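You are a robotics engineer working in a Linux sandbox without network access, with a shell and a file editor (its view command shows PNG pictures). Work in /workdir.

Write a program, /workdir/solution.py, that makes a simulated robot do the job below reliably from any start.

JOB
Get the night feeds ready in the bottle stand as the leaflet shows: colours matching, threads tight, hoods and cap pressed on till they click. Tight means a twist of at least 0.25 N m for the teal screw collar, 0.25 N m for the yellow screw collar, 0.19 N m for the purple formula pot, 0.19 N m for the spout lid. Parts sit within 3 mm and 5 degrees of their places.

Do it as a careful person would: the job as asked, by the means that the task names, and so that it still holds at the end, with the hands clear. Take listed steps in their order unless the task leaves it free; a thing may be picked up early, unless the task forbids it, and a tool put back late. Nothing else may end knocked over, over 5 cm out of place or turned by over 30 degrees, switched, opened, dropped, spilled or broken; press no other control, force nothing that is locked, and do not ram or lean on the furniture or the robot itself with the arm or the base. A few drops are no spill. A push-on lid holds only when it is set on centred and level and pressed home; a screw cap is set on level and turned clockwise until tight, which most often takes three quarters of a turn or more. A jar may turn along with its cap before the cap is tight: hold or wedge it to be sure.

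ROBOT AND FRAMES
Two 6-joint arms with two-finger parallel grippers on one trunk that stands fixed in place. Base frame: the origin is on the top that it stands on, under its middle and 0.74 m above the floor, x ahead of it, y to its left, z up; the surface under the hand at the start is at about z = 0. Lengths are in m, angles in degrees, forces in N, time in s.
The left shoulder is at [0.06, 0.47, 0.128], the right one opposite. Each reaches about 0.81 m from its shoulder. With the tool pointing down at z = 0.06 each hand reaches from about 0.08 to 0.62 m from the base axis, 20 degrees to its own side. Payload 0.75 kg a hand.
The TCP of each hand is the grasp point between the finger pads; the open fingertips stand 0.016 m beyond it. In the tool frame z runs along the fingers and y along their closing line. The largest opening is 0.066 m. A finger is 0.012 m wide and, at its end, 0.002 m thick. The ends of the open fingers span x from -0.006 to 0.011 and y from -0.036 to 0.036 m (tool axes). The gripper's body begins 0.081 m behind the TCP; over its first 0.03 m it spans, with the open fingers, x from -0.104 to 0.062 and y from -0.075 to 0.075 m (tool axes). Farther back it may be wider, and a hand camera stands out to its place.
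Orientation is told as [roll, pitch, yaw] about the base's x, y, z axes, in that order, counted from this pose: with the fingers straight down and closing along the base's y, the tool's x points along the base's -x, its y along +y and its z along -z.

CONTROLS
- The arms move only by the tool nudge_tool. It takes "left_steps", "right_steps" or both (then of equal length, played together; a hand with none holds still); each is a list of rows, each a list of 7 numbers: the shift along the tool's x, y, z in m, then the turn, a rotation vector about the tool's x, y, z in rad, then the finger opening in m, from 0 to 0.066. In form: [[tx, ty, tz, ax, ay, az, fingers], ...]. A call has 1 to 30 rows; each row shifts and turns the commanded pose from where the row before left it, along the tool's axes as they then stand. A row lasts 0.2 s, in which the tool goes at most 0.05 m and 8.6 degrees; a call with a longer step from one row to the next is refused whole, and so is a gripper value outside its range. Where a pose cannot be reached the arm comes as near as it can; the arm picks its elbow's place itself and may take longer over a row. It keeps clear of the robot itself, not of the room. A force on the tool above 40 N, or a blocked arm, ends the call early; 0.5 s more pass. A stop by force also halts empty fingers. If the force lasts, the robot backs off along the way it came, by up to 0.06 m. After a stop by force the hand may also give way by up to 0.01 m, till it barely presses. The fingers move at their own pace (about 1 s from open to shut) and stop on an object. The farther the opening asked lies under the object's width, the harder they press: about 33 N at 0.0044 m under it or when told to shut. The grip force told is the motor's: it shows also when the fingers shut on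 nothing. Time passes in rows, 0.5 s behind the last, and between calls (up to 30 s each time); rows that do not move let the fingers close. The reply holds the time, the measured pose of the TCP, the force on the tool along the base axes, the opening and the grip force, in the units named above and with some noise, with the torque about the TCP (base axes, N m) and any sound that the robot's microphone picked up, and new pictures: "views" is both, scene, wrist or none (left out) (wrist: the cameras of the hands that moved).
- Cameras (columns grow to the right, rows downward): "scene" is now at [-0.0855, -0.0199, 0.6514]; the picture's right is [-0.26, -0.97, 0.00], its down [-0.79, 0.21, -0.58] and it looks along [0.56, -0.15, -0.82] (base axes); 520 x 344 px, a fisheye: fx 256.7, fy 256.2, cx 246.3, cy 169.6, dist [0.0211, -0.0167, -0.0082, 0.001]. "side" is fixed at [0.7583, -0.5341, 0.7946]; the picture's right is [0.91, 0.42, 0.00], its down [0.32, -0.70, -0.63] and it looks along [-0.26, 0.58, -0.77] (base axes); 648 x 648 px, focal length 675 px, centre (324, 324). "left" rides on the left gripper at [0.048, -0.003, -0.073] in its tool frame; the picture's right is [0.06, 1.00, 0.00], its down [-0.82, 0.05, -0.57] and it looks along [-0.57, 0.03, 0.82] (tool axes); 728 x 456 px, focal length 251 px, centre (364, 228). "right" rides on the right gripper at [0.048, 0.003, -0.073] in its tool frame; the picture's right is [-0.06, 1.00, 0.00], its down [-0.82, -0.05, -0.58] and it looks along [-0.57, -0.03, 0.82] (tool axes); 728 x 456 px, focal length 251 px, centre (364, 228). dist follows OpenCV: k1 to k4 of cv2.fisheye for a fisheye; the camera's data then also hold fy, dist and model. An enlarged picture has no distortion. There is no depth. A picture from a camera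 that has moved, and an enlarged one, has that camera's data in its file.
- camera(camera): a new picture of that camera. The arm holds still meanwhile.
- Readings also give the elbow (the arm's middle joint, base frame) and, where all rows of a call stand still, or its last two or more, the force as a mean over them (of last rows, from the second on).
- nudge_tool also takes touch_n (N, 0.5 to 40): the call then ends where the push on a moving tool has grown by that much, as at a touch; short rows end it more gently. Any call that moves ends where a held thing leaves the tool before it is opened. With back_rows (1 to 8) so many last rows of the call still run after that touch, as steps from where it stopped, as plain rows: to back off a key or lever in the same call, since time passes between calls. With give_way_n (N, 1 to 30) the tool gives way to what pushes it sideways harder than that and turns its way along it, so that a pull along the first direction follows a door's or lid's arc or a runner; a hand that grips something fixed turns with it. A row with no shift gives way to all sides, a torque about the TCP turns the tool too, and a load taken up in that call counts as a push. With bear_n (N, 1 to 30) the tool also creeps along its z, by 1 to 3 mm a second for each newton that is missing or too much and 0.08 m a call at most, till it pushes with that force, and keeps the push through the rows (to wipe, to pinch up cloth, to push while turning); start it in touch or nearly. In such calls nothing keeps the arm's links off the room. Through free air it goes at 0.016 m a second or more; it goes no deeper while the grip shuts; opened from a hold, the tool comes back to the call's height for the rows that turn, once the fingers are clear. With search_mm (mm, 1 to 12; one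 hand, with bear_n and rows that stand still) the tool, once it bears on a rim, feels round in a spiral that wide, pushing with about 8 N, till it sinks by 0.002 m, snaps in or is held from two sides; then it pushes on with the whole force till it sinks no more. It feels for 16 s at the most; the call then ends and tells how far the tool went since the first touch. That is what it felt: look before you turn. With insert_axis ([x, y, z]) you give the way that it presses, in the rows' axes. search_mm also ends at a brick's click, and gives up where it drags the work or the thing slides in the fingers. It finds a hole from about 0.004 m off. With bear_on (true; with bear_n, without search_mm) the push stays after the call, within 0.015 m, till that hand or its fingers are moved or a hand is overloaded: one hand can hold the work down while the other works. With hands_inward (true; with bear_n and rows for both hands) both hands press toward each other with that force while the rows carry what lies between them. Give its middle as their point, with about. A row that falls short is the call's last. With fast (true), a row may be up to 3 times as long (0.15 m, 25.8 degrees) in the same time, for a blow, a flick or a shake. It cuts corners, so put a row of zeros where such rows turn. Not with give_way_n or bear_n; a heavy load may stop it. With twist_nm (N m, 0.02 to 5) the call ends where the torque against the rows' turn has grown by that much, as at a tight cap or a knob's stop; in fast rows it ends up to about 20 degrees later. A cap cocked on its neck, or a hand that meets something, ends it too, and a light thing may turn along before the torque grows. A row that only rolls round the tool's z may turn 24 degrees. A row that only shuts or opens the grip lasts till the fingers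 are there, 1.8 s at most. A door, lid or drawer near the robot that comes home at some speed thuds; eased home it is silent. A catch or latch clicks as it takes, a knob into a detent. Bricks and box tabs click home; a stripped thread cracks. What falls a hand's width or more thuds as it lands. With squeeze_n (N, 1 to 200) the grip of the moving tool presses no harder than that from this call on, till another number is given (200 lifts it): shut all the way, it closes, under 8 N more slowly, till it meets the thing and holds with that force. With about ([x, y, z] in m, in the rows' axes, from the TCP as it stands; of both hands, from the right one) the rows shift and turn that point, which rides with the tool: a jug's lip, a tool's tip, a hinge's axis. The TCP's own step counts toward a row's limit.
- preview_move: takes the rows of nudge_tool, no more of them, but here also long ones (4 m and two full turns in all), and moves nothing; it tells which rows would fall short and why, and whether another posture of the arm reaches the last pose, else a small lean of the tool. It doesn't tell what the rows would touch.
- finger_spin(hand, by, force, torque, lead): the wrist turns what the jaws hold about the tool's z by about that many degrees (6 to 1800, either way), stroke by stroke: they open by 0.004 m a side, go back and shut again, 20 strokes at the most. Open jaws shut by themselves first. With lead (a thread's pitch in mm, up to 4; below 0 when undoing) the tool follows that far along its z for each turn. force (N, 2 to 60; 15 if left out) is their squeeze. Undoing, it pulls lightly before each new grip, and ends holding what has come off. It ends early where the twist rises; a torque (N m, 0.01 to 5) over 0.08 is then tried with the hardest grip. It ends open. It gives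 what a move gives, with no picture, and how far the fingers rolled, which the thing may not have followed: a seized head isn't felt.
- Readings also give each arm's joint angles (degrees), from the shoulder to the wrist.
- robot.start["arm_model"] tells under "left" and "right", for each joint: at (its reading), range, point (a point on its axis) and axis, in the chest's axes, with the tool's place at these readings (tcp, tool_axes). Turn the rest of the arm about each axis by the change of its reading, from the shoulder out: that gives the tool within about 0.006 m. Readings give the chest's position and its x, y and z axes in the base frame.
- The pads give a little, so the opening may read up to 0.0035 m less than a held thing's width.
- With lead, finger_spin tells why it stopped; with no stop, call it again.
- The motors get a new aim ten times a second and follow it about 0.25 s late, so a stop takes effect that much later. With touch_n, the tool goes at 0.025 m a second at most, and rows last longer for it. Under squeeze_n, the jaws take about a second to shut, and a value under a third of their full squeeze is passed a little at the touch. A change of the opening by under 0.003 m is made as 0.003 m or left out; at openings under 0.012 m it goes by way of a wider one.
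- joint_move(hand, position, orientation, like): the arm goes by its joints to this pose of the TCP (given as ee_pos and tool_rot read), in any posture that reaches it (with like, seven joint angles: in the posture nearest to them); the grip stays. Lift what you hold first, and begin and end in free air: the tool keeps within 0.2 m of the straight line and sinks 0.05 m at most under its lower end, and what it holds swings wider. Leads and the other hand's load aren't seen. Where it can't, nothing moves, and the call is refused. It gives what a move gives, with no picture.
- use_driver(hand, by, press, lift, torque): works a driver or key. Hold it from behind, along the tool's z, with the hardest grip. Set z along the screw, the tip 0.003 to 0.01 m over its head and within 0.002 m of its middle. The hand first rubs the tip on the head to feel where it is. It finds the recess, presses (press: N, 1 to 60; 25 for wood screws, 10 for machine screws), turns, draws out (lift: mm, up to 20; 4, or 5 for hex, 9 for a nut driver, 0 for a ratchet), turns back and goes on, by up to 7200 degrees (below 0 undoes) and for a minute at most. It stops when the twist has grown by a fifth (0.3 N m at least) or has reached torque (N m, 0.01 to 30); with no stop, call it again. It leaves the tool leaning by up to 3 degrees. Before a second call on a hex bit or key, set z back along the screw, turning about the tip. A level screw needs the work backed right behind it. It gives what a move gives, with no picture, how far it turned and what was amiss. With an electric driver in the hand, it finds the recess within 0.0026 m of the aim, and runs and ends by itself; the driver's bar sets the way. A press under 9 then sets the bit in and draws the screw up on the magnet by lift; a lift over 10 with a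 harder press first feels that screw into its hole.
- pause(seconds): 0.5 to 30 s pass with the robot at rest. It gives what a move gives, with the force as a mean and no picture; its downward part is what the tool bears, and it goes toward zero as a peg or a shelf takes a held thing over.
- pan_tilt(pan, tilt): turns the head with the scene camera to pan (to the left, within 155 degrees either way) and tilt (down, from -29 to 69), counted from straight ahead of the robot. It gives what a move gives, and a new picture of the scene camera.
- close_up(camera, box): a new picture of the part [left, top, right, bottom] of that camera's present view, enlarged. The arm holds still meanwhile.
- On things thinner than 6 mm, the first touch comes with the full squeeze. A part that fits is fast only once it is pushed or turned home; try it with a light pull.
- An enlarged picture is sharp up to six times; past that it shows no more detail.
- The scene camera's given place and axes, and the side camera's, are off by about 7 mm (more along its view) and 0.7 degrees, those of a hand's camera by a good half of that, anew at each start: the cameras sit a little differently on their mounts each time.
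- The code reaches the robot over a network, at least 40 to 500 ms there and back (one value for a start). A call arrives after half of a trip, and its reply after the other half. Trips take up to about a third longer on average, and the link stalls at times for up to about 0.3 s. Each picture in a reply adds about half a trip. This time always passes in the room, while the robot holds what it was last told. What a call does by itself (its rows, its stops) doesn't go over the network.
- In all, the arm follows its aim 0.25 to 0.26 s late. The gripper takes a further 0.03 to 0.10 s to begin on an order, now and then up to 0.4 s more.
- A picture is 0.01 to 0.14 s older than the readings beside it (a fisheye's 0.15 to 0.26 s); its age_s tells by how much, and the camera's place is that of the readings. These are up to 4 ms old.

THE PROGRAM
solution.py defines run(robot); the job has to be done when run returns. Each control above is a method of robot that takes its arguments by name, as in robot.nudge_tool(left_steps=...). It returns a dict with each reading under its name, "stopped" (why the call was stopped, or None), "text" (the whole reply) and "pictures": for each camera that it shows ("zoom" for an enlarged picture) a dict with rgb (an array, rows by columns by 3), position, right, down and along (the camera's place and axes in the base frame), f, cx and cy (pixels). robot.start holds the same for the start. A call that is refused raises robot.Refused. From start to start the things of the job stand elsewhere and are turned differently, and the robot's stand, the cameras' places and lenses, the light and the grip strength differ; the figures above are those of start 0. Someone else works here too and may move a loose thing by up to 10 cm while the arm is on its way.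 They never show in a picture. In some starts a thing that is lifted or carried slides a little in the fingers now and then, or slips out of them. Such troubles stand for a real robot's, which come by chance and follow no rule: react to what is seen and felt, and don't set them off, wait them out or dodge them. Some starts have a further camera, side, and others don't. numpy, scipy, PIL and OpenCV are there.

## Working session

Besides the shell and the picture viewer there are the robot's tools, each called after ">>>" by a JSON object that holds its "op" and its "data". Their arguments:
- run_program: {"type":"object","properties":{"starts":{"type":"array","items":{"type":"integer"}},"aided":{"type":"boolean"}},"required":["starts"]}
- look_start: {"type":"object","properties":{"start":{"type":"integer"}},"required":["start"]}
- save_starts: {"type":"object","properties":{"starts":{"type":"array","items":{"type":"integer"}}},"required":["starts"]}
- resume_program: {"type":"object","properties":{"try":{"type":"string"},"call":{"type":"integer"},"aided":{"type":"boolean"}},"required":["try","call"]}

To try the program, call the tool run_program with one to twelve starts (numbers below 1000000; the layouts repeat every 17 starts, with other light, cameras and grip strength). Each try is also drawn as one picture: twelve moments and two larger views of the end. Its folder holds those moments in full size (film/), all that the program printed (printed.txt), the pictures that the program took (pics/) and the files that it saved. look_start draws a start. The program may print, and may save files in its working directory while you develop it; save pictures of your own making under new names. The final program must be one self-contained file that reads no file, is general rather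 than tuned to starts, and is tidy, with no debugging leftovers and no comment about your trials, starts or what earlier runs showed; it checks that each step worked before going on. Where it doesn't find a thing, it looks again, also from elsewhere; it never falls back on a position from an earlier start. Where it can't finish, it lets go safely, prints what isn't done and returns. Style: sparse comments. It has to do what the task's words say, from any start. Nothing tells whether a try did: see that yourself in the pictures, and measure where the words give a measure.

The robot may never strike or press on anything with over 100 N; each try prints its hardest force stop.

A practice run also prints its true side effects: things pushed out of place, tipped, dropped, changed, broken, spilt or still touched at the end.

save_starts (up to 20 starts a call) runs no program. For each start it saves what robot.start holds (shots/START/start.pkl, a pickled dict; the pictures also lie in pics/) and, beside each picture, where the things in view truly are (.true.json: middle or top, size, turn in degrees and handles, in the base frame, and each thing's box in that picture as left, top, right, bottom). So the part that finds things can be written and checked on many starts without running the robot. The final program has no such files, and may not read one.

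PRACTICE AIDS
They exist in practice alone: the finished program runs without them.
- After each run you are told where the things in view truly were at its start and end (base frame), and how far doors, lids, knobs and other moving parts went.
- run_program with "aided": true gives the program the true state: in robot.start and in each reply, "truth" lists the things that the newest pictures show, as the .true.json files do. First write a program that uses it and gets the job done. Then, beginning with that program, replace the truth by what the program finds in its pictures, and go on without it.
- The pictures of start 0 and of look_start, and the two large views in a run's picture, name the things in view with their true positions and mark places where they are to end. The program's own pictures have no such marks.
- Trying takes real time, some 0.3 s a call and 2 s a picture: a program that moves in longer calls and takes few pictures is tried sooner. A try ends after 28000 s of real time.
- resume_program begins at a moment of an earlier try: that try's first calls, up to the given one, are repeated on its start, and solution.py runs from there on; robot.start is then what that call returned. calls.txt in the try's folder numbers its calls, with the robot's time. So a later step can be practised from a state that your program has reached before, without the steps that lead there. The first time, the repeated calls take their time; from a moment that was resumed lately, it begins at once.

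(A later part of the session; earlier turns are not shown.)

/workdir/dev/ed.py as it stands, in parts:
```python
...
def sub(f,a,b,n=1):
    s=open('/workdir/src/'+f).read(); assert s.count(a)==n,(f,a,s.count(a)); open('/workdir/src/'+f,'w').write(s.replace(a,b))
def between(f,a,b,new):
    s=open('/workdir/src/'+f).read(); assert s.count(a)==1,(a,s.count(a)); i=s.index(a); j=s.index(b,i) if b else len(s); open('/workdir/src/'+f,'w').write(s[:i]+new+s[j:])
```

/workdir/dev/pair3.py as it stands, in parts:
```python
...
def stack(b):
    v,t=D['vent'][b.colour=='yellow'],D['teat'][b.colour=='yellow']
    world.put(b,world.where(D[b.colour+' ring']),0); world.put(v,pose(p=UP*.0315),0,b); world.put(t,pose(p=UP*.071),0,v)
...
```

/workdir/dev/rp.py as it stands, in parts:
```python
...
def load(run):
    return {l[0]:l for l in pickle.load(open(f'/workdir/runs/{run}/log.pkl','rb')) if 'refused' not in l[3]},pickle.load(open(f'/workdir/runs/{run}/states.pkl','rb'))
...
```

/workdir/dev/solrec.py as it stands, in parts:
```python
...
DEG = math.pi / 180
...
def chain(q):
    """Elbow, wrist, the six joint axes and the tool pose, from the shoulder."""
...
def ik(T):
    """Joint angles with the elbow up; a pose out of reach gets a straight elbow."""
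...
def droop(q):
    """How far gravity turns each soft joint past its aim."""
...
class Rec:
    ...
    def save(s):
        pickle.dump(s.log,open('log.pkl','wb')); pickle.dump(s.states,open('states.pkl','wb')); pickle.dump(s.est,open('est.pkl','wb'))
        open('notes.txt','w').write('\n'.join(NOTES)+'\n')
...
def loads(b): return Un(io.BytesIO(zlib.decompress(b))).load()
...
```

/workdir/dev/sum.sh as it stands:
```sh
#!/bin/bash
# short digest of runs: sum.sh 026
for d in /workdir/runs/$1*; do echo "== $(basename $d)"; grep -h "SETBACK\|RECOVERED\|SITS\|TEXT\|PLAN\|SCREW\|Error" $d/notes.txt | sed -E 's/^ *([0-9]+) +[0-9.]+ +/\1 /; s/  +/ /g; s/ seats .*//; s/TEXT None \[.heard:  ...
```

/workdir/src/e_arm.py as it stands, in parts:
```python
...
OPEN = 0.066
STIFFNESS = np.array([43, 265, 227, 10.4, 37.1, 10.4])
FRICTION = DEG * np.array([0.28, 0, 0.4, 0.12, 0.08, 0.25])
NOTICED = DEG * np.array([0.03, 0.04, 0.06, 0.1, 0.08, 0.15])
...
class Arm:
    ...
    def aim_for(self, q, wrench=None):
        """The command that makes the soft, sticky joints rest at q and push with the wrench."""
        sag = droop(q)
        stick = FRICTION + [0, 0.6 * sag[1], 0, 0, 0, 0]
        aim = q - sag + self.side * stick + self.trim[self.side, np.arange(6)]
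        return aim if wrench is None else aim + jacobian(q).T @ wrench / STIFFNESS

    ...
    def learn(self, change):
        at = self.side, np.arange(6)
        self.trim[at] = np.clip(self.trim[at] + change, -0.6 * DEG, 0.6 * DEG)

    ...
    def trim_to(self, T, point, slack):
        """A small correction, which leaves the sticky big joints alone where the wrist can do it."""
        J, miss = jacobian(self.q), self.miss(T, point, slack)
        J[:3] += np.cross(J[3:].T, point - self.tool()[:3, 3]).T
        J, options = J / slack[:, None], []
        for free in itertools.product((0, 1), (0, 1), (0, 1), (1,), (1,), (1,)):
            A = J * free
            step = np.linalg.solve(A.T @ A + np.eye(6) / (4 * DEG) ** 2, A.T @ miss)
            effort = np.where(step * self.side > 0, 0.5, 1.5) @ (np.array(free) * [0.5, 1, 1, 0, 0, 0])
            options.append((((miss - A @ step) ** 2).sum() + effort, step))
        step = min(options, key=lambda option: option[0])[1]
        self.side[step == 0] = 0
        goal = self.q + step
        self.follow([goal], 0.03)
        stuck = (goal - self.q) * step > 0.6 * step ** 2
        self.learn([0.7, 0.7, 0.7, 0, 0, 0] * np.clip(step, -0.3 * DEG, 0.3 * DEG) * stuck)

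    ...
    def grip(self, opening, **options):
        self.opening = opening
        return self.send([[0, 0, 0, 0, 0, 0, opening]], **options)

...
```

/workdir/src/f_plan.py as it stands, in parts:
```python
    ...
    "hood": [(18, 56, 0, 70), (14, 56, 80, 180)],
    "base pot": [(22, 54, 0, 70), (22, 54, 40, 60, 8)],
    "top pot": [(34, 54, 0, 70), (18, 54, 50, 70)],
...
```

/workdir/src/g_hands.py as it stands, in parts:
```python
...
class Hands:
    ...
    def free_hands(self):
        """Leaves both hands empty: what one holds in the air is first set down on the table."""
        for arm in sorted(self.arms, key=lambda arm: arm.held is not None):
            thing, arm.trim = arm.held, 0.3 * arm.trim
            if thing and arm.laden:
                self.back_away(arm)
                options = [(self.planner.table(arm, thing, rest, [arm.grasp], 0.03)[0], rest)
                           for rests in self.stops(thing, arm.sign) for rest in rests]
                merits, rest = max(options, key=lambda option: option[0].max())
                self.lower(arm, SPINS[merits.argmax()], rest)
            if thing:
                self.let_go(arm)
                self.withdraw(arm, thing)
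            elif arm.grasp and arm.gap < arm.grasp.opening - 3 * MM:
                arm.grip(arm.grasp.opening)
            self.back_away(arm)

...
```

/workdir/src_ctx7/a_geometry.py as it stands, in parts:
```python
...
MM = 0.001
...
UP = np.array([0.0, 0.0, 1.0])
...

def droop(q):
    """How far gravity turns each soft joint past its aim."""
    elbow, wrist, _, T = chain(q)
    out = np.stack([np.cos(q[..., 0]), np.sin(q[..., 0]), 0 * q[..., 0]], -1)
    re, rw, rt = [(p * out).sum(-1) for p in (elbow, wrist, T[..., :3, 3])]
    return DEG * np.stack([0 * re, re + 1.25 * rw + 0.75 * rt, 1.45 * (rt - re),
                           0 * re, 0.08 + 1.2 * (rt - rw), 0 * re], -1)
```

>>> {"op": "run_program", "data": {"starts": [34,35,39,43], "aided": true}}

```text
start 34: the program ran to its end; ended at 2180 s after 1186 calls; force stops 0; side effects: none; picture: runs/029_start34/film.png
truly, at the start (base frame, m): bottle stand middle [0.509, 0.038, 0.018], turned 88.0 degrees; teal feeding bottle middle [0.453, -0.326, 0.054], turned 90.0 degrees; vent tube middle [0.609, -0.247, 0.045], turned 0.0 degrees; silicone teat middle [0.531, -0.247, 0.024], turned 0.0 degrees; yellow feeding bottle middle [0.369, -0.22, 0.05], turned -65.0 degrees; vent tube middle [0.627, -0.145, 0.021], turned 16.0 degrees; silicone teat middle [0.458, -0.191, 0.024], turned -10.0 degrees; pink formula pot middle [0.57, -0.327, 0.025], turned 90.0 degrees; teal screw collar middle [0.606, 0.25, 0.014], turned 0.0 degrees; teal bottle hood middle [0.45, 0.25, 0.031], turned 0.0 degrees; yellow screw collar middle [0.606, 0.33, 0.014], turned 0.0 degrees; yellow bottle hood middle [0.45, 0.33, 0.031], turned 0.0 degrees; purple formula pot middle [0.458, 0.41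, 0.029], turned 90.0 degrees; spout lid middle [0.567, 0.41, 0.023], turned 90.0 degrees; spout cap middle [0.528, 0.29, 0.012], turned 0.0 degrees; night feed leaflet middle [0.177, 0.04, 0.133], turned 87.0 degrees
truly, at the end (base frame, m): bottle stand middle [0.509, 0.038, 0.018], turned 88.0 degrees; teal feeding bottle middle [0.506, -0.048, 0.062], turned 112.0 degrees; vent tube middle [0.505, -0.048, 0.084], turned 21.0 degrees; silicone teat middle [0.505, -0.048, 0.134], turned 17.0 degrees; yellow feeding bottle middle [0.512, 0.123, 0.062], turned -71.0 degrees; vent tube middle [0.512, 0.123, 0.084], turned 143.0 degrees; silicone teat middle [0.512, 0.122, 0.134], turned 85.0 degrees; pink formula pot middle [0.509, 0.038, 0.033], turned 178.0 degrees; teal screw collar middle [0.506, -0.048, 0.109], turned -55.0 degrees; teal bottle hood middle [0.506, -0.048, 0.138], turned -72.0 degrees; yellow screw collar middle [0.512, 0.123, 0.109], turned -24.0 degrees; yellow bottle hood middle [0.512, 0.123, 0.138], turned -57.0 degrees; purple formula pot middle [0.509, 0.038, 0.071], turned 93.0 degrees; spout lid middle [0.509, 0.038, 0.107], turned 95.0 degrees; spout cap middle [0.509, 0.038, 0.124], turned -13.0 degrees; green toddler t-shirt middle [0.501, -0.52, 0.022], its own corners (two of the hem, then the upper outer ends) [[0.455, -0.464, 0.016], [0.487, -0.467, 0.001], [0.472, -0.523, 0.001], [0.604, -0.466, 0.001]], the middle of its top edge [0.516, -0.554, 0.004], 23% lying open
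The night feeds are ready.

start 35: the program ran to its end; ended at 2081 s after 1281 calls; force stops 0; side effects: none; picture: runs/029_start35/film.png
truly, at the start (base frame, m): bottle stand middle [0.508, 0.05, 0.018], turned 90.0 degrees; teal feeding bottle middle [0.45, -0.31, 0.054], turned 90.0 degrees; vent tube middle [0.606, -0.23, 0.045], turned 0.0 degrees; silicone teat middle [0.528, -0.23, 0.024], turned 0.0 degrees; yellow feeding bottle middle [0.373, -0.228, 0.05], turned -98.0 degrees; vent tube middle [0.579, -0.161, 0.017], turned -166.0 degrees; silicone teat middle [0.505, -0.149, 0.024], turned 64.0 degrees; pink formula pot middle [0.567, -0.31, 0.025], turned 90.0 degrees; teal screw collar middle [0.579, 0.247, 0.014], turned 0.0 degrees; teal bottle hood middle [0.423, 0.248, 0.031], turned 0.0 degrees; yellow screw collar middle [0.58, 0.327, 0.014], turned 0.0 degrees; yellow bottle hood middle [0.424, 0.328, 0.031], turned 0.0 degrees; purple formula pot middle [0.432, 0.408, 0.029], turned 90.0 degrees; spout lid middle [0.541, 0.407, 0.023], turned 90.0 degrees; spout cap middle [0.501, 0.288, 0.012], turned 0.0 degrees; bottle drying tray middle [0.502, 0.328, 0.006], turned 90.0 degrees
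truly, at the end (base frame, m): bottle stand middle [0.508, 0.05, 0.018], turned 90.0 degrees; teal feeding bottle middle [0.507, -0.034, 0.062], turned 113.0 degrees; vent tube middle [0.508, -0.035, 0.084], turned 23.0 degrees; silicone teat middle [0.509, 0.135, 0.134], turned 76.0 degrees; yellow feeding bottle middle [0.508, 0.135, 0.062], turned -113.0 degrees; vent tube middle [0.509, 0.135, 0.084], turned -145.0 degrees; silicone teat middle [0.508, -0.035, 0.134], turned 74.0 degrees; pink formula pot middle [0.508, 0.05, 0.033], turned 180.0 degrees; teal screw collar middle [0.507, -0.034, 0.109], turned -55.0 degrees; teal bottle hood middle [0.507, -0.034, 0.138], turned -71.0 degrees; yellow screw collar middle [0.508, 0.135, 0.109], turned -29.0 degrees; yellow bottle hood middle [0.508, 0.135, 0.138], turned -56.0 degrees; purple formula pot middle [0.508, 0.05, 0.071], turned 107.0 degrees; spout lid middle [0.508, 0.05, 0.107], turned 98.0 degrees; spout cap middle [0.508, 0.05, 0.124], turned -67.0 degrees; green toddler t-shirt middle [0.501, -0.52, 0.022], its own corners (two of the hem, then the upper outer ends) [[0.455, -0.464, 0.016], [0.487, -0.467, 0.001], [0.472, -0.523, 0.001], [0.604, -0.466, 0.001]], the middle of its top edge [0.516, -0.554, 0.004], 23% lying open
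The cream teat does not sit on the blue vent; looking again.
The pink base pot does not sit on the pink ring; looking again.
The night feeds are ready.

start 39: the program ran to its end; ended at 2300 s after 1198 calls; force stops 0; side effects: none; picture: runs/029_start39/film.png
truly, at the start (base frame, m): bottle stand middle [0.533, 0.04, 0.018], turned 97.0 degrees; teal feeding bottle middle [0.434, -0.337, 0.054], turned 94.0 degrees; vent tube middle [0.574, -0.257, 0.045], turned -177.0 degrees; silicone teat middle [0.506, -0.252, 0.024], turned 4.0 degrees; yellow feeding bottle middle [0.428, -0.257, 0.054], turned 134.0 degrees; vent tube middle [0.434, -0.16, 0.018], turned 93.0 degrees; silicone teat middle [0.5, -0.172, 0.024], turned 4.0 degrees; pink formula pot middle [0.551, -0.328, 0.025], turned 94.0 degrees; teal screw collar middle [0.606, 0.25, 0.014], turned 0.0 degrees; teal bottle hood middle [0.45, 0.25, 0.031], turned 0.0 degrees; yellow screw collar middle [0.606, 0.33, 0.014], turned 0.0 degrees; yellow bottle hood middle [0.45, 0.33, 0.031], turned 0.0 degrees; purple formula pot middle [0.458, 0.41, 0.029], turned 90.0 degrees; spout lid middle [0.567, 0.41, 0.023], turned 90.0 degrees; spout cap middle [0.528, 0.29, 0.012], turned 0.0 degrees; night feed leaflet middle [0.182, 0.044, 0.133], turned 96.0 degrees
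truly, at the end (base frame, m): bottle stand middle [0.373, 0.415, 0.02], turned 102.0 degrees; teal feeding bottle middle [0.196, 0.427, 0.027], turned 163.0 degrees; vent tube middle [0.19, 0.405, 0.028], turned 165.0 degrees; silicone teat middle [0.344, 0.498, 0.134], turned -30.0 degrees; yellow feeding bottle middle [0.351, 0.498, 0.062], turned 5.0 degrees; vent tube middle [0.349, 0.499, 0.085], turned 50.0 degrees; silicone teat middle [0.176, 0.357, 0.028], turned -16.0 degrees; pink formula pot middle [0.465, 0.42, 0.074], turned -67.0 degrees; teal screw collar middle [0.183, 0.381, 0.028], turned -17.0 degrees; teal bottle hood middle [0.175, 0.353, 0.028], turned -21.0 degrees; yellow screw collar middle [0.346, 0.498, 0.109], turned -146.0 degrees; yellow bottle hood middle [0.343, 0.498, 0.138], turned -176.0 degrees; purple formula pot middle [0.464, 0.416, 0.029], turned 87.0 degrees; spout lid middle [0.566, 0.415, 0.023], turned 86.0 degrees; spout cap middle [0.528, 0.29, 0.012], turned 0.0 degrees; green toddler t-shirt middle [0.501, -0.52, 0.022], its own corners (two of the hem, then the upper outer ends) [[0.455, -0.464, 0.016], [0.487, -0.467, 0.001], [0.472, -0.523, 0.001], [0.604, -0.466, 0.001]], the middle of its top edge [0.516, -0.554, 0.004], 23% lying open
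The fingers did not close on the pink base pot; looking again.
While starting afresh, the left arm stopped in row 21 (left hand): the held thing left the tool.
The teal ring is not where it was; looking again.
While starting afresh, the left arm has no clear way.
While starting afresh, the left arm has no clear way.
While starting afresh, the left arm has no clear way.
While starting afresh, the left arm has no clear way.
While starting afresh, the left arm has no clear way.
The teal bottle is not where it was; looking again.
The teal bottle is not where it was; looking again.
The teal bottle is not where it was; looking again.
The teal bottle is not where it was; looking again.
The pink base pot is not where it was; looking again.
The pink base pot is not where it was; looking again.
The pink base pot is not where it was; looking again.
The pink base pot is not where it was; looking again.
The pink base pot is not where it was; looking again.
The pink base pot is not where it was; looking again.
The pink base pot is not where it was; looking again.
The pink base pot is not where it was; looking again.
The pink base pot is not where it was; looking again.
Not done: ring for the teal bottle, top pot for the pink base pot, lid for the pink base pot, ring for the pink base pot, cap for the pink base pot.

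start 43: the program ran to its end; ended at 2331 s after 1309 calls; force stops 0; side effects: none; picture: runs/029_start43/film.png
truly, at the start (base frame, m): bottle stand middle [0.513, 0.054, 0.018], turned 83.0 degrees; teal feeding bottle middle [0.455, -0.324, 0.054], turned 89.0 degrees; vent tube middle [0.613, -0.247, 0.045], turned -1.0 degrees; silicone teat middle [0.535, -0.246, 0.024], turned -1.0 degrees; yellow feeding bottle middle [0.369, -0.184, 0.05], turned -53.0 degrees; vent tube middle [0.604, -0.146, 0.018], turned -92.0 degrees; silicone teat middle [0.502, -0.159, 0.024], turned -158.0 degrees; pink formula pot middle [0.572, -0.326, 0.025], turned 89.0 degrees; teal screw collar middle [0.597, 0.261, 0.014], turned 1.0 degrees; teal bottle hood middle [0.441, 0.259, 0.031], turned 1.0 degrees; yellow screw collar middle [0.596, 0.341, 0.014], turned 1.0 degrees; yellow bottle hood middle [0.44, 0.339, 0.031], turned 1.0 degrees; purple formula pot middle [0.447, 0.419, 0.029], turned 91.0 degrees; spout lid middle [0.556, 0.421, 0.023], turned 91.0 degrees; spout cap middle [0.519, 0.3, 0.012], turned 1.0 degrees; green toddler t-shirt middle [0.501, -0.52, 0.022], its own corners (two of the hem, then the upper outer ends) [[0.455, -0.464, 0.016], [0.487, -0.467, 0.001], [0.472, -0.523, 0.001], [0.604, -0.466, 0.001]], the middle of its top edge [0.516, -0.554, 0.004], 23% lying open
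truly, at the end (base frame, m): bottle stand middle [0.513, 0.054, 0.018], turned 83.0 degrees; teal feeding bottle middle [0.503, -0.03, 0.062], turned 115.0 degrees; vent tube middle [0.502, -0.03, 0.084], turned 19.0 degrees; silicone teat middle [0.523, 0.139, 0.134], turned 65.0 degrees; yellow feeding bottle middle [0.523, 0.139, 0.062], turned -94.0 degrees; vent tube middle [0.523, 0.139, 0.084], turned 95.0 degrees; silicone teat middle [0.503, -0.031, 0.134], turned -156.0 degrees; pink formula pot middle [0.513, 0.054, 0.033], turned -148.0 degrees; teal screw collar middle [0.503, -0.03, 0.109], turned -56.0 degrees; teal bottle hood middle [0.503, -0.03, 0.138], turned -72.0 degrees; yellow screw collar middle [0.523, 0.139, 0.109], turned -28.0 degrees; yellow bottle hood middle [0.523, 0.139, 0.138], turned -53.0 degrees; purple formula pot middle [0.513, 0.054, 0.071], turned 123.0 degrees; spout lid middle [0.513, 0.054, 0.107], turned 122.0 degrees; spout cap middle [0.513, 0.054, 0.124], turned 0.0 degrees; green toddler t-shirt middle [0.501, -0.52, 0.022], its own corners (two of the hem, then the upper outer ends) [[0.455, -0.464, 0.016], [0.487, -0.467, 0.001], [0.472, -0.523, 0.001], [0.604, -0.466, 0.001]], the middle of its top edge [0.516, -0.554, 0.004], 23% lying open
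The white lid does not sit on the purple top pot; looking again.
The white lid is not where it was; looking again.
The pink base pot does not sit on the pink ring; looking again.
The night feeds are ready.
```

```bash
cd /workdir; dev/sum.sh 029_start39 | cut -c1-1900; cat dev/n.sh
```

```text
== 029_start39
26 RECOVERED astray []|26:bottle r30 w40 24|=[1.2 0.0 0.1] 0.1|54:bottle r60 w40 19|=[-0.6 -2.2 -0.1] 0.1|81:vent r35 w23 24|81:vent r70 w23 16|81:vent r70 w23 16|81:vent r70 w23 18|81:vent r35 w23 24|=[-0.1 0.3 31.5] 0.1|105:vent r70 w23 16|=[0.7 0.8 31.2] 0.5|137:teat r30 w31 21|137:teat r55 w31 15|137:teat r30 w31 21|137:teat r55 w31 15|137:teat r30 w31 21|=[-0.2 0.5 69.9] 0.4|161:teat r55 w31 15|=[0.8 0.0 70.0] 0.6|187:bottle l35 w54 24|212:collar l30 w55 20|=[-0.5 -0.6 94.0] 0.5|SCREW 37.0 [r60, 124), l35, 352)] 96|392:bottle l35 w55 24|=[-1.1 -0.0 -0.3] 0.2|418:bottle r35 w54 24|444:collar l30 w55 20|=[0.0 0.3 93.9] 0.4|SCREW 37.0 [r60, 60), l35, 288)] 96|609:bottle r35 w54 24|=[0.2 0.1 -0.5] 0.1|636:hood l50 w56 20|=[0.5 -1.0 11.4] 1|681 <snap>|684:hood l35 w56 22|=[0.2 -0.3 12.1] 0.9|722 <snap>|725:base pot r25 w54 stop 4|750:base pot l55 w54 7|=[-0.5 0.6 -0.4] 0.4|784:base pot l55 w54 6|797 SETBACK ('pink', 'bench') the fingers did not close on the pink base pot|800 TEXT stopped in row 21 (left hand): the held thing left the tool; the commanded pose is now the measured one ['heard: thud, thud', 'stopped in row|825 RECOVERED astray []|825:bottle l80 w55 16|=[-2.2 -1.9 -0.1] 5.3|853:bottle l70 w55 flip 16|866 SETBACK ('teal', 'ring') the teal ring is not where it was|873 TEXT stopped in row 12 (left hand): the force on the tool changed by as much as was asked; the commanded pose now lies on the row's line, as far a|875 RECOVERED astray ['teal ring', 'pink base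 pot']|875:bottle l35 w54 22|879 SETBACK ('teal', 'ring') the teal bottle is not where it was|913 RECOVERED astray ['teal bottle']|913:bottle l20 w55 23|916 SETBACK ('teal', 'ring') the teal bottle is not where it was|950 RECOVERED astray ['teal bottle']|950:bottle l10 w55 24|953 SETBACK ('teal', 'ring') the teal bottle is not where it was|987 RECOVERED astray ['teal bottle']|987:bottle l25 w55 28|990 SETB
#!/bin/bash
# n.sh RUN from to [width]: notes between two call numbers, without trims
awk -v a=$2 -v b=$3 '$1>=a && $1<=b' /workdir/runs/$1/notes.txt | grep -v " trim \|SNAP" | sed -E 's/^ *([0-9]+) +[0-9.]+ +/\1 /; s/  +/ /g' | cut -c1-${4:-130} | head -${5:-60}
```

View /workdir/runs/029_start39/film.png

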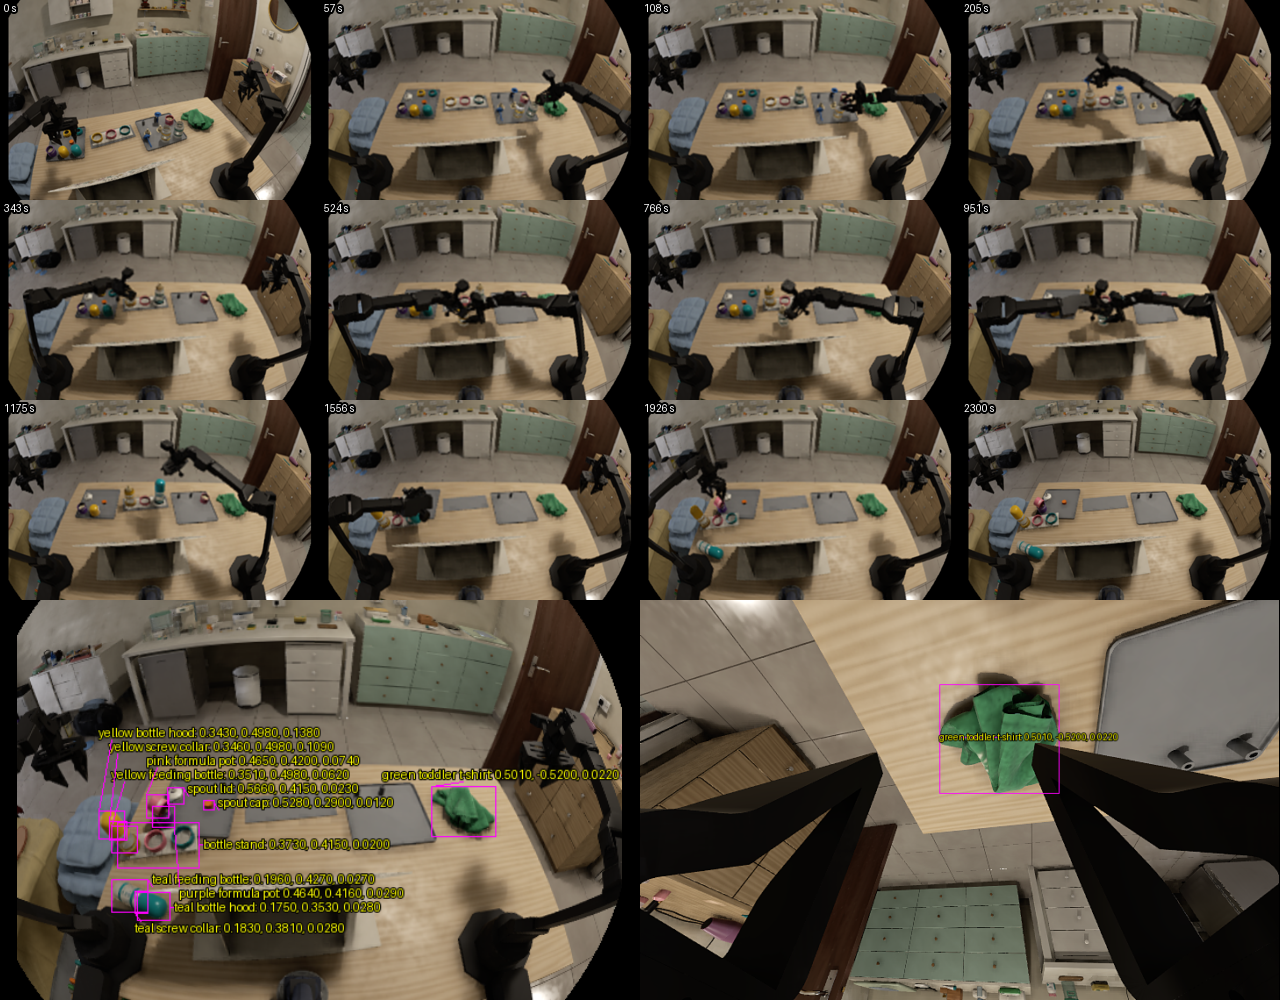

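```bash
cd /workdir/dev; awk '$1>=768 && $1<=803' ../runs/029_start39/notes.txt | grep -v SNAP | sed -E 's/^ *([0-9]+) +[0-9.]+ +/\1 /; s/  +/ /g' | cut -c1-170; grep -n "^79[0-9]\|^80[0-1]" ../runs/029_start39/calls.txt | cut -c1-150; cat v.py | head -30
```

```text
768 trim [0.0 1.3 1.5] [1.3 -0.8 0.0] -> [-0.6 -0.1 0.9] [0.3 -0.7 0.3] [0 0 0 1 1 1]
769 glide 6.2 left [0.7 -0.6 1.6] f [2.0 -1.7 3.4]
770 look pot s0.79/161 t0.4 true[530, 40, 56] err[12.3 -2.1 0.4] T0 y-135 | ring s0.80/105 t0.4 [543.2 37.7 22.1] 
771 watch pot UNSEEN s0.00/6 t0.4 true[530, 40, 56] err[12.2 -2.1 0.4] T0 y-135 | ring UNSEEN s0.00/0 t0.4 [543.2 37.7 22.1] 
772 trim [0.8 -0.2 1.4] [-0.1 0.1 -0.0] -> [0.6 0.6 1.9] [0.1 0.1 -0.1] [ 0 0 0 1 -1 -1]
773 trim [0.6 0.6 1.9] [0.1 0.1 -0.1] -> [0.6 0.7 1.9] [0.2 0.1 0.0] [ 0 0 0 1 1 -1]
774 trim [0.6 0.7 1.9] [0.2 0.1 0.0] -> [0.6 0.6 1.9] [0.2 0.1 0.0] [ 0 0 0 1 1 -1]
775 trim [0.6 0.6 1.9] [0.2 0.1 0.0] -> [0.6 0.6 1.9] [0.2 0.1 0.0] [ 0 0 0 1 1 -1]
776 trim [0.6 0.6 1.9] [0.2 0.1 0.0] -> [0.6 0.5 1.8] [0.2 0.1 0.0] [ 0 0 0 1 1 -1]
777 trim [0.6 0.5 1.8] [0.2 0.1 0.0] -> [0.6 0.5 1.8] [0.2 0.1 0.0] [ 0 0 0 1 1 -1]
778 glide 8.3 left [-1.2 -1.0 -0.1] f [1.6 -2.6 3.4]
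779 glide 16.7 left [-1.1 -1.0 -2.4] f [3.5 -3.2 3.8]
780 look pot s0.84/108 t1.1 true[532, 40, 34] err[11.9 -1.7 -0.4] T0 y-134 | ring s0.80/104 t0.4 [543.2 37.7 22.1] 
781 grip 0.062 {} 0.0624 0.6
782 look pot s0.78/158 t0.0 true[532, 40, 33] err[10.6 -1.7 -0.1] T0 y-134 | ring s0.77/94 t0.4 [543.3 37.7 22.1] 
783 glide 60.0 left [-0.9 0.5 -0.1] f [7.9 -11.6 -3.3]
784 look pot s0.83/59 t0.0 true[532, 40, 33] err[10.8 -1.7 -0.1] T0 y-134 | ring s0.78/70 t0.4 [543.3 37.7 22.1] 
784 SITS pink base pot [-0.5 0.6 -0.4] 0.4
784 PLAN pink base pot left 55 w54 6.0
787 look pot s0.84/66 t0.0 true[532, 40, 33] err[10.9 -1.8 -0.1] T0 y-134 
788 glide 29.5 left [0.7 -1.9 2.4] f [-7.2 10.3 1.6]
789 look pot s0.83/103 t0.0 true[532, 40, 33] err[11.0 -1.8 -0.1] T0 y-134 
790 trim [1.0 -1.9 2.4] [0.2 -0.4 0.0] -> [0.4 0.6 1.9] [0.2 -0.1 0.9] [ 0 0 0 1 -1 1]
791 glide 29.3 left [0.5 0.3 1.8] f [-9.1 11.2 2.2]
792 look pot s0.84/250 t0.0 true[532, 40, 33] err[11.0 -1.7 -0.1] T0 y-134 
793 trim [0.8 0.5 1.9] [0.2 -0.2 0.2] -> [0.6 0.4 1.8] [0.0 -0.2 0.2] [ 0 0 0 1 1 -1]
794 trim [0.6 0.4 1.8] [0.0 -0.2 0.2] -> [0.6 0.4 1.7] [-0.0 -0.2 0.1] [ 0 0 0 1 1 -1]
795 trim [0.6 0.4 1.7] [-0.0 -0.2 0.1] -> [0.6 0.4 1.7] [-0.0 -0.2 0.1] [ 0 0 0 1 1 -1]
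796 trim [0.6 0.4 1.7] [-0.0 -0.2 0.1] -> [0.6 0.4 1.7] [-0.0 -0.2 0.1] [ 0 0 0 1 1 -1]
797 grip 0.043 {'squeeze_n': 25} 0.0622 24.5
797 SETBACK ('pink', 'bench') the fingers did not close on the pink base pot
800 TEXT stopped in row 21 (left hand): the held thing left the tool; the commanded pose is now the measured one ['heard: thud, thud', 'stopped in row 21 (left hand): the
801 grip 0.062 {} 0.0616 0.1
790:790 1380.4 s nudge_tool
791:791 1382.5 s nudge_tool
792:792 1382.7 s camera
793:793 1384.5 s nudge_tool
794:794 1385.7 s nudge_tool
795:795 1387.0 s nudge_tool
796:796 1388.3 s nudge_tool
797:797 1389.4 s nudge_tool
798:798 1392.1 s nudge_tool
799:799 1393.0 s joint_move
800:800 1398.6 s nudge_tool
801:801 1399.7 s nudge_tool
import sys,pickle,solrec as S
from solrec import *
from t1 import overlay
from plot import grid
def load_look(run,n,cache={}):
    if run not in cache: cache[run]=({l[0]:l for l in pickle.load(open(f'/workdir/runs/{run}/log.pkl','rb')) if 'refused' not in l[3]},pickle.load(open(f'/workdir/runs/{run}/est.pkl','rb')))
    log,est=cache[run]; arm=loads(est[n]); r=log[n][3]; d=dict(r['pictures'][arm.hand]); d['rgb']=cv2.imdecode(d['rgb'],1)
    class R: truth=r.get('truth') or []; n=0; t=0
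    S.REC=R; return arm,d
def looks(run): return sorted(pickle.load(open(f'/workdir/runs/{run}/est.pkl','rb')))
if __name__=='__main__':
    a=sys.argv[1:]; crop=[x for x in a if ',' in x]; raw='raw' in a; ims=[]
    box=[int(v) for v in crop[0].split(',')] if crop else (200,40,530,330)
    for x in a:
        if 'start' in x: run=x
        elif x.isdigit():
            arm,d=load_look(run,int(x)); p=arm.shoot(d); arm.world.observe(p); k=660/(box[2]-box[0])
            im=overlay(p,arm.world,k) if not raw else cv2.resize(np.clip(p.image[...,::-1]*1.1,0,255).astype(np.uint8),None,fx=k,fy=k,interpolation=cv2.INTER_CUBIC)
            im=im[int(box[1]*k):int(box[3]*k),int(box[0]*k):int(box[2]*k)].copy(); cv2.putText(im,x,(5,20),0,.7,(255,255,255),2); ims.append(im)
    grid(ims,2,'m.png')
```

```bash
cd /workdir/dev; cat > dr.py <<'E'
import sys,pickle,glob,solrec as S
from solrec import *
class R: truth=[];n=0;t=0
S.REC=R
rows=[]
for d in sorted(glob.glob('/workdir/runs/02[89]*')):
    est=pickle.load(open(d+'/est.pkl','rb')); log={l[0]:l for l in pickle.load(open(d+'/log.pkl','rb')) if 'refused' not in l[3]}
    for n in sorted(est):
        a=loads(est[n])
        if not isinstance(a,Arm) or log.get(n-1,(0,''))[1]!='nudge_tool': continue
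        if a.held and not a.laden: continue
        q=a.q; c=ik(a.aim); e,w,ax,T=chain(q); tau=np.cross(T[:3,3]-w,[0,0,-1.])
        rows.append(np.r_[(q-c)/DEG,ax[3:]@tau,a.side,droop(q)/DEG,q/DEG,a.held is not None,(ax[5]@np.cross(T[:3,0],[0,0,-1.]))])
rows=np.array(rows); np.save('dr.npy',rows); print(rows.shape)
E
python dr.py; python - <<'E'
import numpy as np
r=np.load('/workdir/dev/dr.npy'); np.set_printoptions(precision=2,suppress=True)
d=r[:,:6]; tau=r[:,6:9]; side=r[:,9:15]; dr=r[:,15:21]; q=r[:,21:27]; held=r[:,27]
from scipy.optimize import least_squares
for j,t in((3,tau[:,0]),(4,tau[:,1]),(5,r[:,28])):
    A=np.c_[np.ones(len(r)),t,side[:,j],side[:,j]*np.abs(t),held*t]
    x=least_squares(lambda x:A@x-d[:,j],np.zeros(5),loss='soft_l1',f_scale=.2).x
    print(j,x,'mad',np.median(np.abs(A@x-d[:,j])).round(3),'old mad',np.median(np.abs(d[:,j]-dr[:,j]+side[:,j]*[.12,.08,.25][j-3])).round(3))
    for lo,hi in zip(*[np.quantile(t,[0,.03,.1,.3,.7,.9,.97,1])[s] for s in(slice(0,-1),slice(1,None))]):
        m=(t>=lo)&(t<=hi); print('   ',round(lo,3),round(hi,3),[ (s,round(float(np.median(d[m&(side[:,j]==s),j])),2)) for s in(-1,1) if (m&(side[:,j]==s)).any()],'model',np.median(dr[m,j]).round(2))
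E
```

```text
(2190, 29)
3 [ 0.02  2.11 -0.07 -0.43 -0.38] mad 0.156 old mad 0.192
    -0.182 -0.137 [(-1, -0.18), (1, -0.42)] model 0.0
    -0.137 -0.111 [(-1, -0.16), (1, -0.35)] model 0.0
    -0.111 -0.061 [(-1, -0.03), (1, -0.28)] model 0.0
    -0.061 0.0 [(-1, 0.1), (1, -0.07)] model 0.0
    0.0 0.019 [(-1, 0.07), (1, -0.1)] model 0.0
    0.019 0.106 [(-1, 0.26), (1, -0.02)] model 0.0
    0.106 0.159 [(-1, 0.4), (1, 0.16)] model 0.0
4 [-0.02  1.4  -0.1   0.08  0.14] mad 0.161 old mad 0.199
    -0.169 -0.105 [(-1, -0.12), (1, -0.2)] model 0.13
    -0.105 -0.065 [(-1, -0.08), (1, -0.19)] model 0.17
    -0.065 0.046 [(-1, 0.06), (1, -0.14)] model 0.15
    0.046 0.103 [(-1, 0.23), (1, 0.02)] model 0.19
    0.103 0.116 [(-1, 0.24), (1, 0.04)] model 0.21
    0.116 0.123 [(-1, 0.21), (1, 0.06)] model 0.22
    0.123 0.167 [(-1, 0.38), (1, 0.06)] model 0.25
5 [-0.01  0.   -0.2  -0.24  0.12] mad 0.188 old mad 0.197
    -0.472 -0.095 [(-1, 0.2), (1, -0.22)] model 0.0
    -0.095 -0.062 [(-1, 0.19), (1, -0.22)] model 0.0
    -0.062 -0.03 [(-1, 0.22), (1, -0.24)] model 0.0
    -0.03 0.024 [(-1, 0.15), (1, -0.21)] model 0.0
    0.024 0.072 [(-1, 0.2), (1, -0.21)] model 0.0
    0.072 0.119 [(-1, 0.2), (1, -0.16)] model 0.0
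    0.119 0.159 [(-1, 0.23), (1, -0.29)] model 0.0
```

```bash
cd /workdir/dev; python - <<'E'
from ed import *
between('a_geometry.py','def droop(q):',None,'''def droop(q):
    """How far gravity turns each soft joint past its aim."""
    elbow, wrist, axes, T = chain(q)
    out = np.stack([np.cos(q[..., 0]), np.sin(q[..., 0]), 0 * q[..., 0]], -1)
    re, rw, rt = [(p * out).sum(-1) for p in (elbow, wrist, T[..., :3, 3])]
    roll, pitch = [(axes[..., j, :] * np.cross(UP, T[..., :3, 3] - wrist)).sum(-1) for j in (3, 4)]
    return DEG * np.stack([0 * re, re + 1.25 * rw + 0.75 * rt, 1.45 * (rt - re), 2 * roll, 1.4 * pitch, 0 * re], -1)
''')
sub('e_arm.py','FRICTION = DEG * np.array([0.28, 0, 0.4, 0.12, 0.08, 0.25])','FRICTION = DEG * np.array([0.28, 0, 0.4, 0.08, 0.1, 0.22])')
sub('e_arm.py','stick = FRICTION + [0, 0.6 * sag[1], 0, 0, 0, 0]','stick = FRICTION + np.abs(sag) * [0, 0.6, 0, 0.22, 0, 0]')
sub('e_arm.py','self.learn([0.7, 0.7, 0.7, 0, 0, 0] * np.clip(step, -0.3 * DEG, 0.3 * DEG) * stuck)','self.learn([0.7, 0.7, 0.7, 0.35, 0.35, 0] * np.clip(step, -0.3 * DEG, 0.3 * DEG) * stuck)')
sub('f_plan.py','"base pot": [(22, 54, 0, 70), (22, 54, 40, 60, 8)],','"base pot": [(25.5, 54, 0, 70), (25.5, 54, 40, 60, 8)],')
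sub('g_hands.py','''            elif arm.grasp and arm.gap < arm.grasp.opening - 3 * MM:
                arm.grip(arm.grasp.opening)
''','''            elif arm.grasp and arm.opening < arm.grasp.opening:
                arm.grip(min(max(arm.grasp.opening, arm.gap + 8 * MM), OPEN))
''')
E
./build.sh m.py; for r in 35 43 34; do ./sum.sh 029_start$r | tr '|' '\n' | grep -B2 -A1 "SETBACK\|TEXT" | cut -c1-110| paste -sd'|'; done
```

```text
2119 solution.py
178:teat l25 w31 18|=[0.8 4.0 69.6] 2.2|204 SETBACK ('yellow', 'teat') the cream teat does not sit on the blue vent|209 RECOVERED astray []|--|1152:base pot l35 w21 23|=[1.5 -1.6 0.2] 4.2|1180 SETBACK ('pink', 'ring') the pink base pot does not sit on the pink ring|1213 RECOVERED astray ['pink base pot']
968:lid l30 w21 24|=[-0.7 0.4 46.9] 2.3|1001 SETBACK ('pink', 'lid') the white lid does not sit on the purple top pot|1006 RECOVERED astray []|1006:base pot r30 w54 21|1034:lid l40 w21 24|1041 SETBACK ('pink', 'lid') the white lid is not where it was|1047 RECOVERED astray []|--|1173:base pot l35 w21 23|=[1.2 -2.4 0.4] 4.1|1204 SETBACK ('pink', 'ring') the pink base pot does not sit on the pink ring|1237 RECOVERED astray ['pink base pot']
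```

```bash
cd /workdir/dev; ./n.sh 029_start35 194 209 190; ./n.sh 029_start35 1166 1214 190 26; echo; ./n.sh 029_start43 985 1007 190 20;  ./n.sh 029_start43 1030 1050 190 14
```

```text
194 glide 15.1 left [0.7 1.3 0.6] f [9.3 -7.7 0.9]
195 look teat s0.54/98 t1.4 true[506, 136, 150] err[-10.7 1.8 -1.5] T3 y61 | vent s0.86/38 t0.2 true[509, 136, 85] err[-13.6 3.2 -0.8] T0 y-148 
196 watch teat s0.85/24 t0.7 true[506, 136, 150] err[-10.8 2.7 -0.8] T3 y61 | vent UNSEEN s0.00/9 t0.2 true[509, 136, 85] err[-13.5 3.3 -0.8] T0 y-148 
197 glide 9.5 left [-1.6 -0.5 -2.0] f [1.3 -1.0 6.3]
198 glide 9.1 left [-0.2 -0.0 -0.0] f [1.8 -0.8 5.7]
199 look teat s0.82/104 t0.1 true[507, 136, 134] err[-11.7 3.0 -1.1] T0 y69 | vent UNSEEN s0.28/33 t0.2 true[508, 136, 84] err[-12.8 3.1 0.2] T0 y-147 
200 grip 0.0508 {} 0.0504 0.0
201 look teat s0.82/133 t3.5 true[502, 128, 135] err[-11.9 4.7 -0.4] T4 y69 | vent UNSEEN s0.09/34 t2.9 true[505, 131, 86] err[-11.2 4.9 -1.5] T4 y-147 
203 glide 60.1 left [-0.2 0.0 0.6] f [8.9 -5.9 1.0]
204 look teat s0.78/83 t0.5 true[508, 137, 134] err[-11.9 3.1 -0.2] T0 y71 | vent UNSEEN s0.00/20 t1.7 true[509, 136, 85] err[-14.6 1.2 -0.4] T0 y-146 
204 SITS cream teat [0.8 4.0 69.6] 2.2
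204 SETBACK ('yellow', 'teat') the cream teat does not sit on the blue vent
209 RECOVERED astray [] seats [('teal bottle', 'teal ring'), ('yellow bottle', 'yellow ring'), ('blue vent', 'yellow bottle'), ('blue vent', 'teal bottle'), ('cream teat', 'blue vent'), ('cr
209 bottle UNSEEN s0.84/36 t0.7 true[508, 136, 62] err[-13.7 3.0 1.5] T0 y-117 | teat UNSEEN s0.80/35 t0.6 true[508, 137, 134] err[-13.4 1.8 1.0] T0 y71
209 PLAN yellow bottle left 35 w54 24.0
1167 look pot UNSEEN s0.62/11 t0.1 true[510, 52, 65] err[-11.4 3.8 -1.2] T0 y176 | ring UNSEEN s0.00/0 t0.1 [496.8 54.0 22.2] 
1168 glide 6.4 left [0.5 -0.6 2.3] f [12.2 -14.0 1.1]
1169 look pot UNSEEN s0.00/12 t0.2 true[507, 51, 56] err[-11.4 3.9 -0.9] T0 y176 | ring UNSEEN s0.00/1 t0.1 [496.8 54.0 22.2] 
1170 watch pot s0.82/38 t0.5 true[507, 51, 56] err[-10.5 4.3 -0.9] T0 y176 | ring s0.74/84 t0.1 [496.8 54.0 22.2] 
1173 glide 10.2 left [-1.7 -1.1 1.9] f [0.7 -2.0 2.7]
1174 glide 14.8 left [-1.6 1.5 -0.7] f [6.9 -8.1 8.2]
1175 look pot UNSEEN s0.00/3 t0.1 true[508, 50, 33] err[-9.5 3.2 -0.7] T1 y177 | ring UNSEEN s0.82/13 t0.1 [496.8 54.0 22.2] 
1176 grip 0.0408 {} 0.0409 0.0
1177 look pot UNSEEN s0.00/3 t3.9 true[507, 51, 34] err[-9.0 3.8 -0.7] T3 y177 | ring s0.84/15 t0.1 [496.8 53.9 22.2] 
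1179 glide 58.5 left [0.5 -1.3 2.0] f [9.7 -11.9 1.3]
1180 look pot UNSEEN s0.00/9 t4.3 true[508, 50, 33] err[-10.2 3.8 0.5] T0 y178 | ring s0.83/24 t0.1 [496.8 53.9 22.2] 
1180 SITS pink base pot [1.5 -1.6 0.2] 4.2
1180 SETBACK ('pink', 'ring') the pink base pot does not sit on the pink ring
1213 RECOVERED astray ['pink base pot'] seats [('teal bottle', 'teal ring'), ('yellow bottle', 'yellow ring')]
1213 pot UNSEEN s0.00/0 t0.2 true[508, 50, 33] err[-11.1 3.9 -0.6] T0 y178 | ring UNSEEN s0.00/3 t0.1 [496.8 53.9 22.2]
1213 PLAN pink base pot left 35 w21 24.0

985 look lid s0.73/117 t0.2 true[367, -10, 108] err[11.5 6.2 -0.1] T0 y40 | pot s0.60/76 t0.1 true[367, -10, 59] err[12.2 6.0 0.2] T0 y41 
986 watch lid s0.79/43 t0.3 true[367, -10, 107] err[11.5 6.1 0.6] T0 y40 | pot s0.82/63 t0.1 true[367, -10, 59] err[12.1 6.2 0.1] T0 y41 
987 glide 10.5 left [-0.1 0.5 -1.9] f [1.3 -0.1 5.3]
988 look lid s0.75/117 t0.1 true[367, -10, 99] err[11.9 6.2 0.3] T0 y40 | pot s0.60/82 t9.8 true[367, -10, 59] err[17.2 3.0 -2.5] T0 y41 
989 stroke 0 off [-4.6 2.4 -0.3] f [6.0 -7.8 3.5] -0.07 0.03 0.02
990 look lid s0.75/126 t2.9 true[365, -9, 100] err[11.9 6.3 -0.4] T1 y43 | pot s0.55/89 t10.6 true[366, -9, 60] err[18.2 2.4 -3.1] T1 y44 
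991 glide 5.6 left [-0.3 -0.8 3.3] f [6.5 -10.0 -1.9]
992 look lid s0.84/128 t9.0 true[365, -8, 102] err[11.6 6.2 0.1] T8 y43 | pot s0.56/76 t10.6 true[370, -10, 62] err[15.1 3.6 -4.6] T8 y44 
993 watch lid s0.83/40 t8.9 true[365, -8, 102] err[12.1 6.3 0.2] T8 y43 | pot s0.59/15 t9.9 true[370, -10, 63] err[14.1 5.5 -4.5] T8 y44 
996 glide 10.6 left [-1.9 1.0 -5.9] f [1.6 -0.5 6.4]
997 look lid s0.77/135 t9.3 true[368, -9, 102] err[11.2 6.2 -0.5] T8 y43 | pot s0.50/79 t9.6 true[373, -10, 62] err[12.3 5.1 -2.3] T8 y44 
998 grip 0.0408 {} 0.0408 0.1
999 look lid s0.48/167 t8.0 true[361, -16, 102] err[17.7 12.7 -2.0] T12 y43 | pot UNSEEN s0.42/82 t9.6 true[369, -15, 63] err[16.5 10.2 -3.3] T12 y44 
1000 glide 60.0 left [0.1 0.0 -0.3] f [4.7 -8.4 -0.9]
1001 look lid UNSEEN s0.27/103 t8.0 true[387, -11, 99] err[-8.3 7.7 1.0] T0 y39 | pot UNSEEN s0.55/54 t9.6 true[387, -11, 59] err[-1.5 6.2 0.7] T0 y40 MISSED white lid
1001 SITS white lid [-0.7 0.4 46.9] 2.3
1001 SETBACK ('pink', 'lid') the white lid does not sit on the purple top pot
1006 RECOVERED astray [] seats [('teal bottle', 'teal ring'), ('yellow bottle', 'yellow ring')]
1006 pot UNSEEN s0.81/51 t9.1 true[387, -11, 21] err[10.0 6.0 3.2] T0 y126 | lid UNSEEN s0.64/77 t61.6 true[387, -11, 99] err[0.5 7.5 4.3] T0 y39
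1006 PLAN pink base pot right 30 w54 21.0
1030 look pot s0.71/66 t0.5 true[350, 96, 21] err[11.2 5.0 1.9] T0 y173 MISSED purple top pot
1031 grip 0.066 {} 0.0658 0.1
1032 look pot s0.77/72 t0.0 true[350, 96, 21] err[11.2 6.2 0.1] T0 y173 MISSED purple top pot
1033 glide 60.0 left [-0.3 -0.5 -1.7] f [7.7 12.2 -0.2]
1034 look pot s0.75/51 t0.0 true[350, 96, 21] err[11.5 6.3 0.1] T0 y173 MISSED purple top pot white lid
1034 PLAN white lid left 40 w21 24.0
1041 look lid UNSEEN s0.25/100 t61.4 true[350, 96, 99] err[41.5 -99.1 -1.1] T0 y86 | pot UNSEEN s0.46/26 t0.2 true[350, 96, 59] err[11.5 6.3 -0.6] T0 y87 MISSED purple top pot white lid
1041 SETBACK ('pink', 'lid') the white lid is not where it was
1047 RECOVERED astray [] seats [('teal bottle', 'teal ring'), ('yellow bottle', 'yellow ring'), ('white lid', 'purple top pot')]
1047 pot UNSEEN s0.00/5 t0.1 true[350, 96, 21] err[12.2 6.0 0.4] T0 y173 | lid UNSEEN s0.86/23 t0.5 true[350, 96, 99] err[11.5 5.8 0.4] T0 y86
1047 SCREW white lid 36.0 [('left', 60, 184), ('right', 40, 36)] 84
1050 look lid s0.80/95 t0.4 true[350, 96, 99] err[11.3 5.9 0.3] T0 y86 | pot s0.79/108 t0.1 true[350, 96, 21] err[12.0 6.0 0.7] T0 y173 
```

```bash
cd /workdir/dev; python v.py 029_start43 985 988 029_start35 1177 1180 150,0,580,380; sed -n '/^class Sighting/,/^def match_colour/p' ../src/c_vision.py
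```

```text
class Sighting:
    """A thing's pose in the camera frame, fitted to its edges from a guess with a covariance.
    H and g give the cost of small moves from that pose, support the share of edges found."""

    def __init__(self, picture, thing, guess, spread, others):
        self.A, self.support, self.edges = guess, 0.0, 0
        line = Outline(picture, thing, guess, others)
        self.edges = line.outer.sum()
        if self.edges < 10:
            return
        x, middle = np.zeros(6), np.tile(line.points.mean(0), (2, 1))
        J = self.rates(picture, middle, np.eye(2))
        pixels = J @ spread @ J.T + np.eye(2)
        if np.trace(pixels) > 4.0 ** 2 and thing.colour != "grey":
            x = spread @ J.T @ np.linalg.solve(pixels, line.best_shift(pixels))
        width = np.clip(math.sqrt(np.trace(pixels)), 2.0, 0.04 * np.ptp(line.uv, axis=0).max() + 1.5)
        for width in np.geomspace(width, 1.1, 2 + int(width > 2.5) + int(width > 4.5)):
            self.A = guess @ motion(x)
            line = Outline(picture, thing, self.A, others)
            if line.outer.sum() < 10:
                return
            offsets, strength = line.candidates(int(2.5 * width + 3))
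            for _ in range(4):
                self.A = guess @ motion(x)
                now = ((picture.project(apply(self.A, line.points)) - line.uv) * line.normals).sum(1)
                error = offsets - now[:, None]
                match = strength * np.exp(-0.5 * (error / width) ** 2)
                found = match.sum(1)
                error, found = (match * error).sum(1) / (found + 1e-9), found / (found + 0.15)
                J, weight = self.rates(picture, line.points, line.normals), found / width ** 2
                self.H, self.g = J.T @ (J * weight[:, None]), J.T @ (weight * error)
                x = np.linalg.solve(np.eye(6) + spread @ self.H, spread @ (self.g + self.H @ x))
        self.edges, self.support = line.outer.sum(), found[line.outer].mean()

    def rates(self, picture, points, normals):
        rates = picture.pixel_rates(apply(self.A, points), normals) @ self.A[:3, :3]
        return np.c_[rates, np.cross(points, rates)]


def match_colour(picture, thing, A, others, reach):
```

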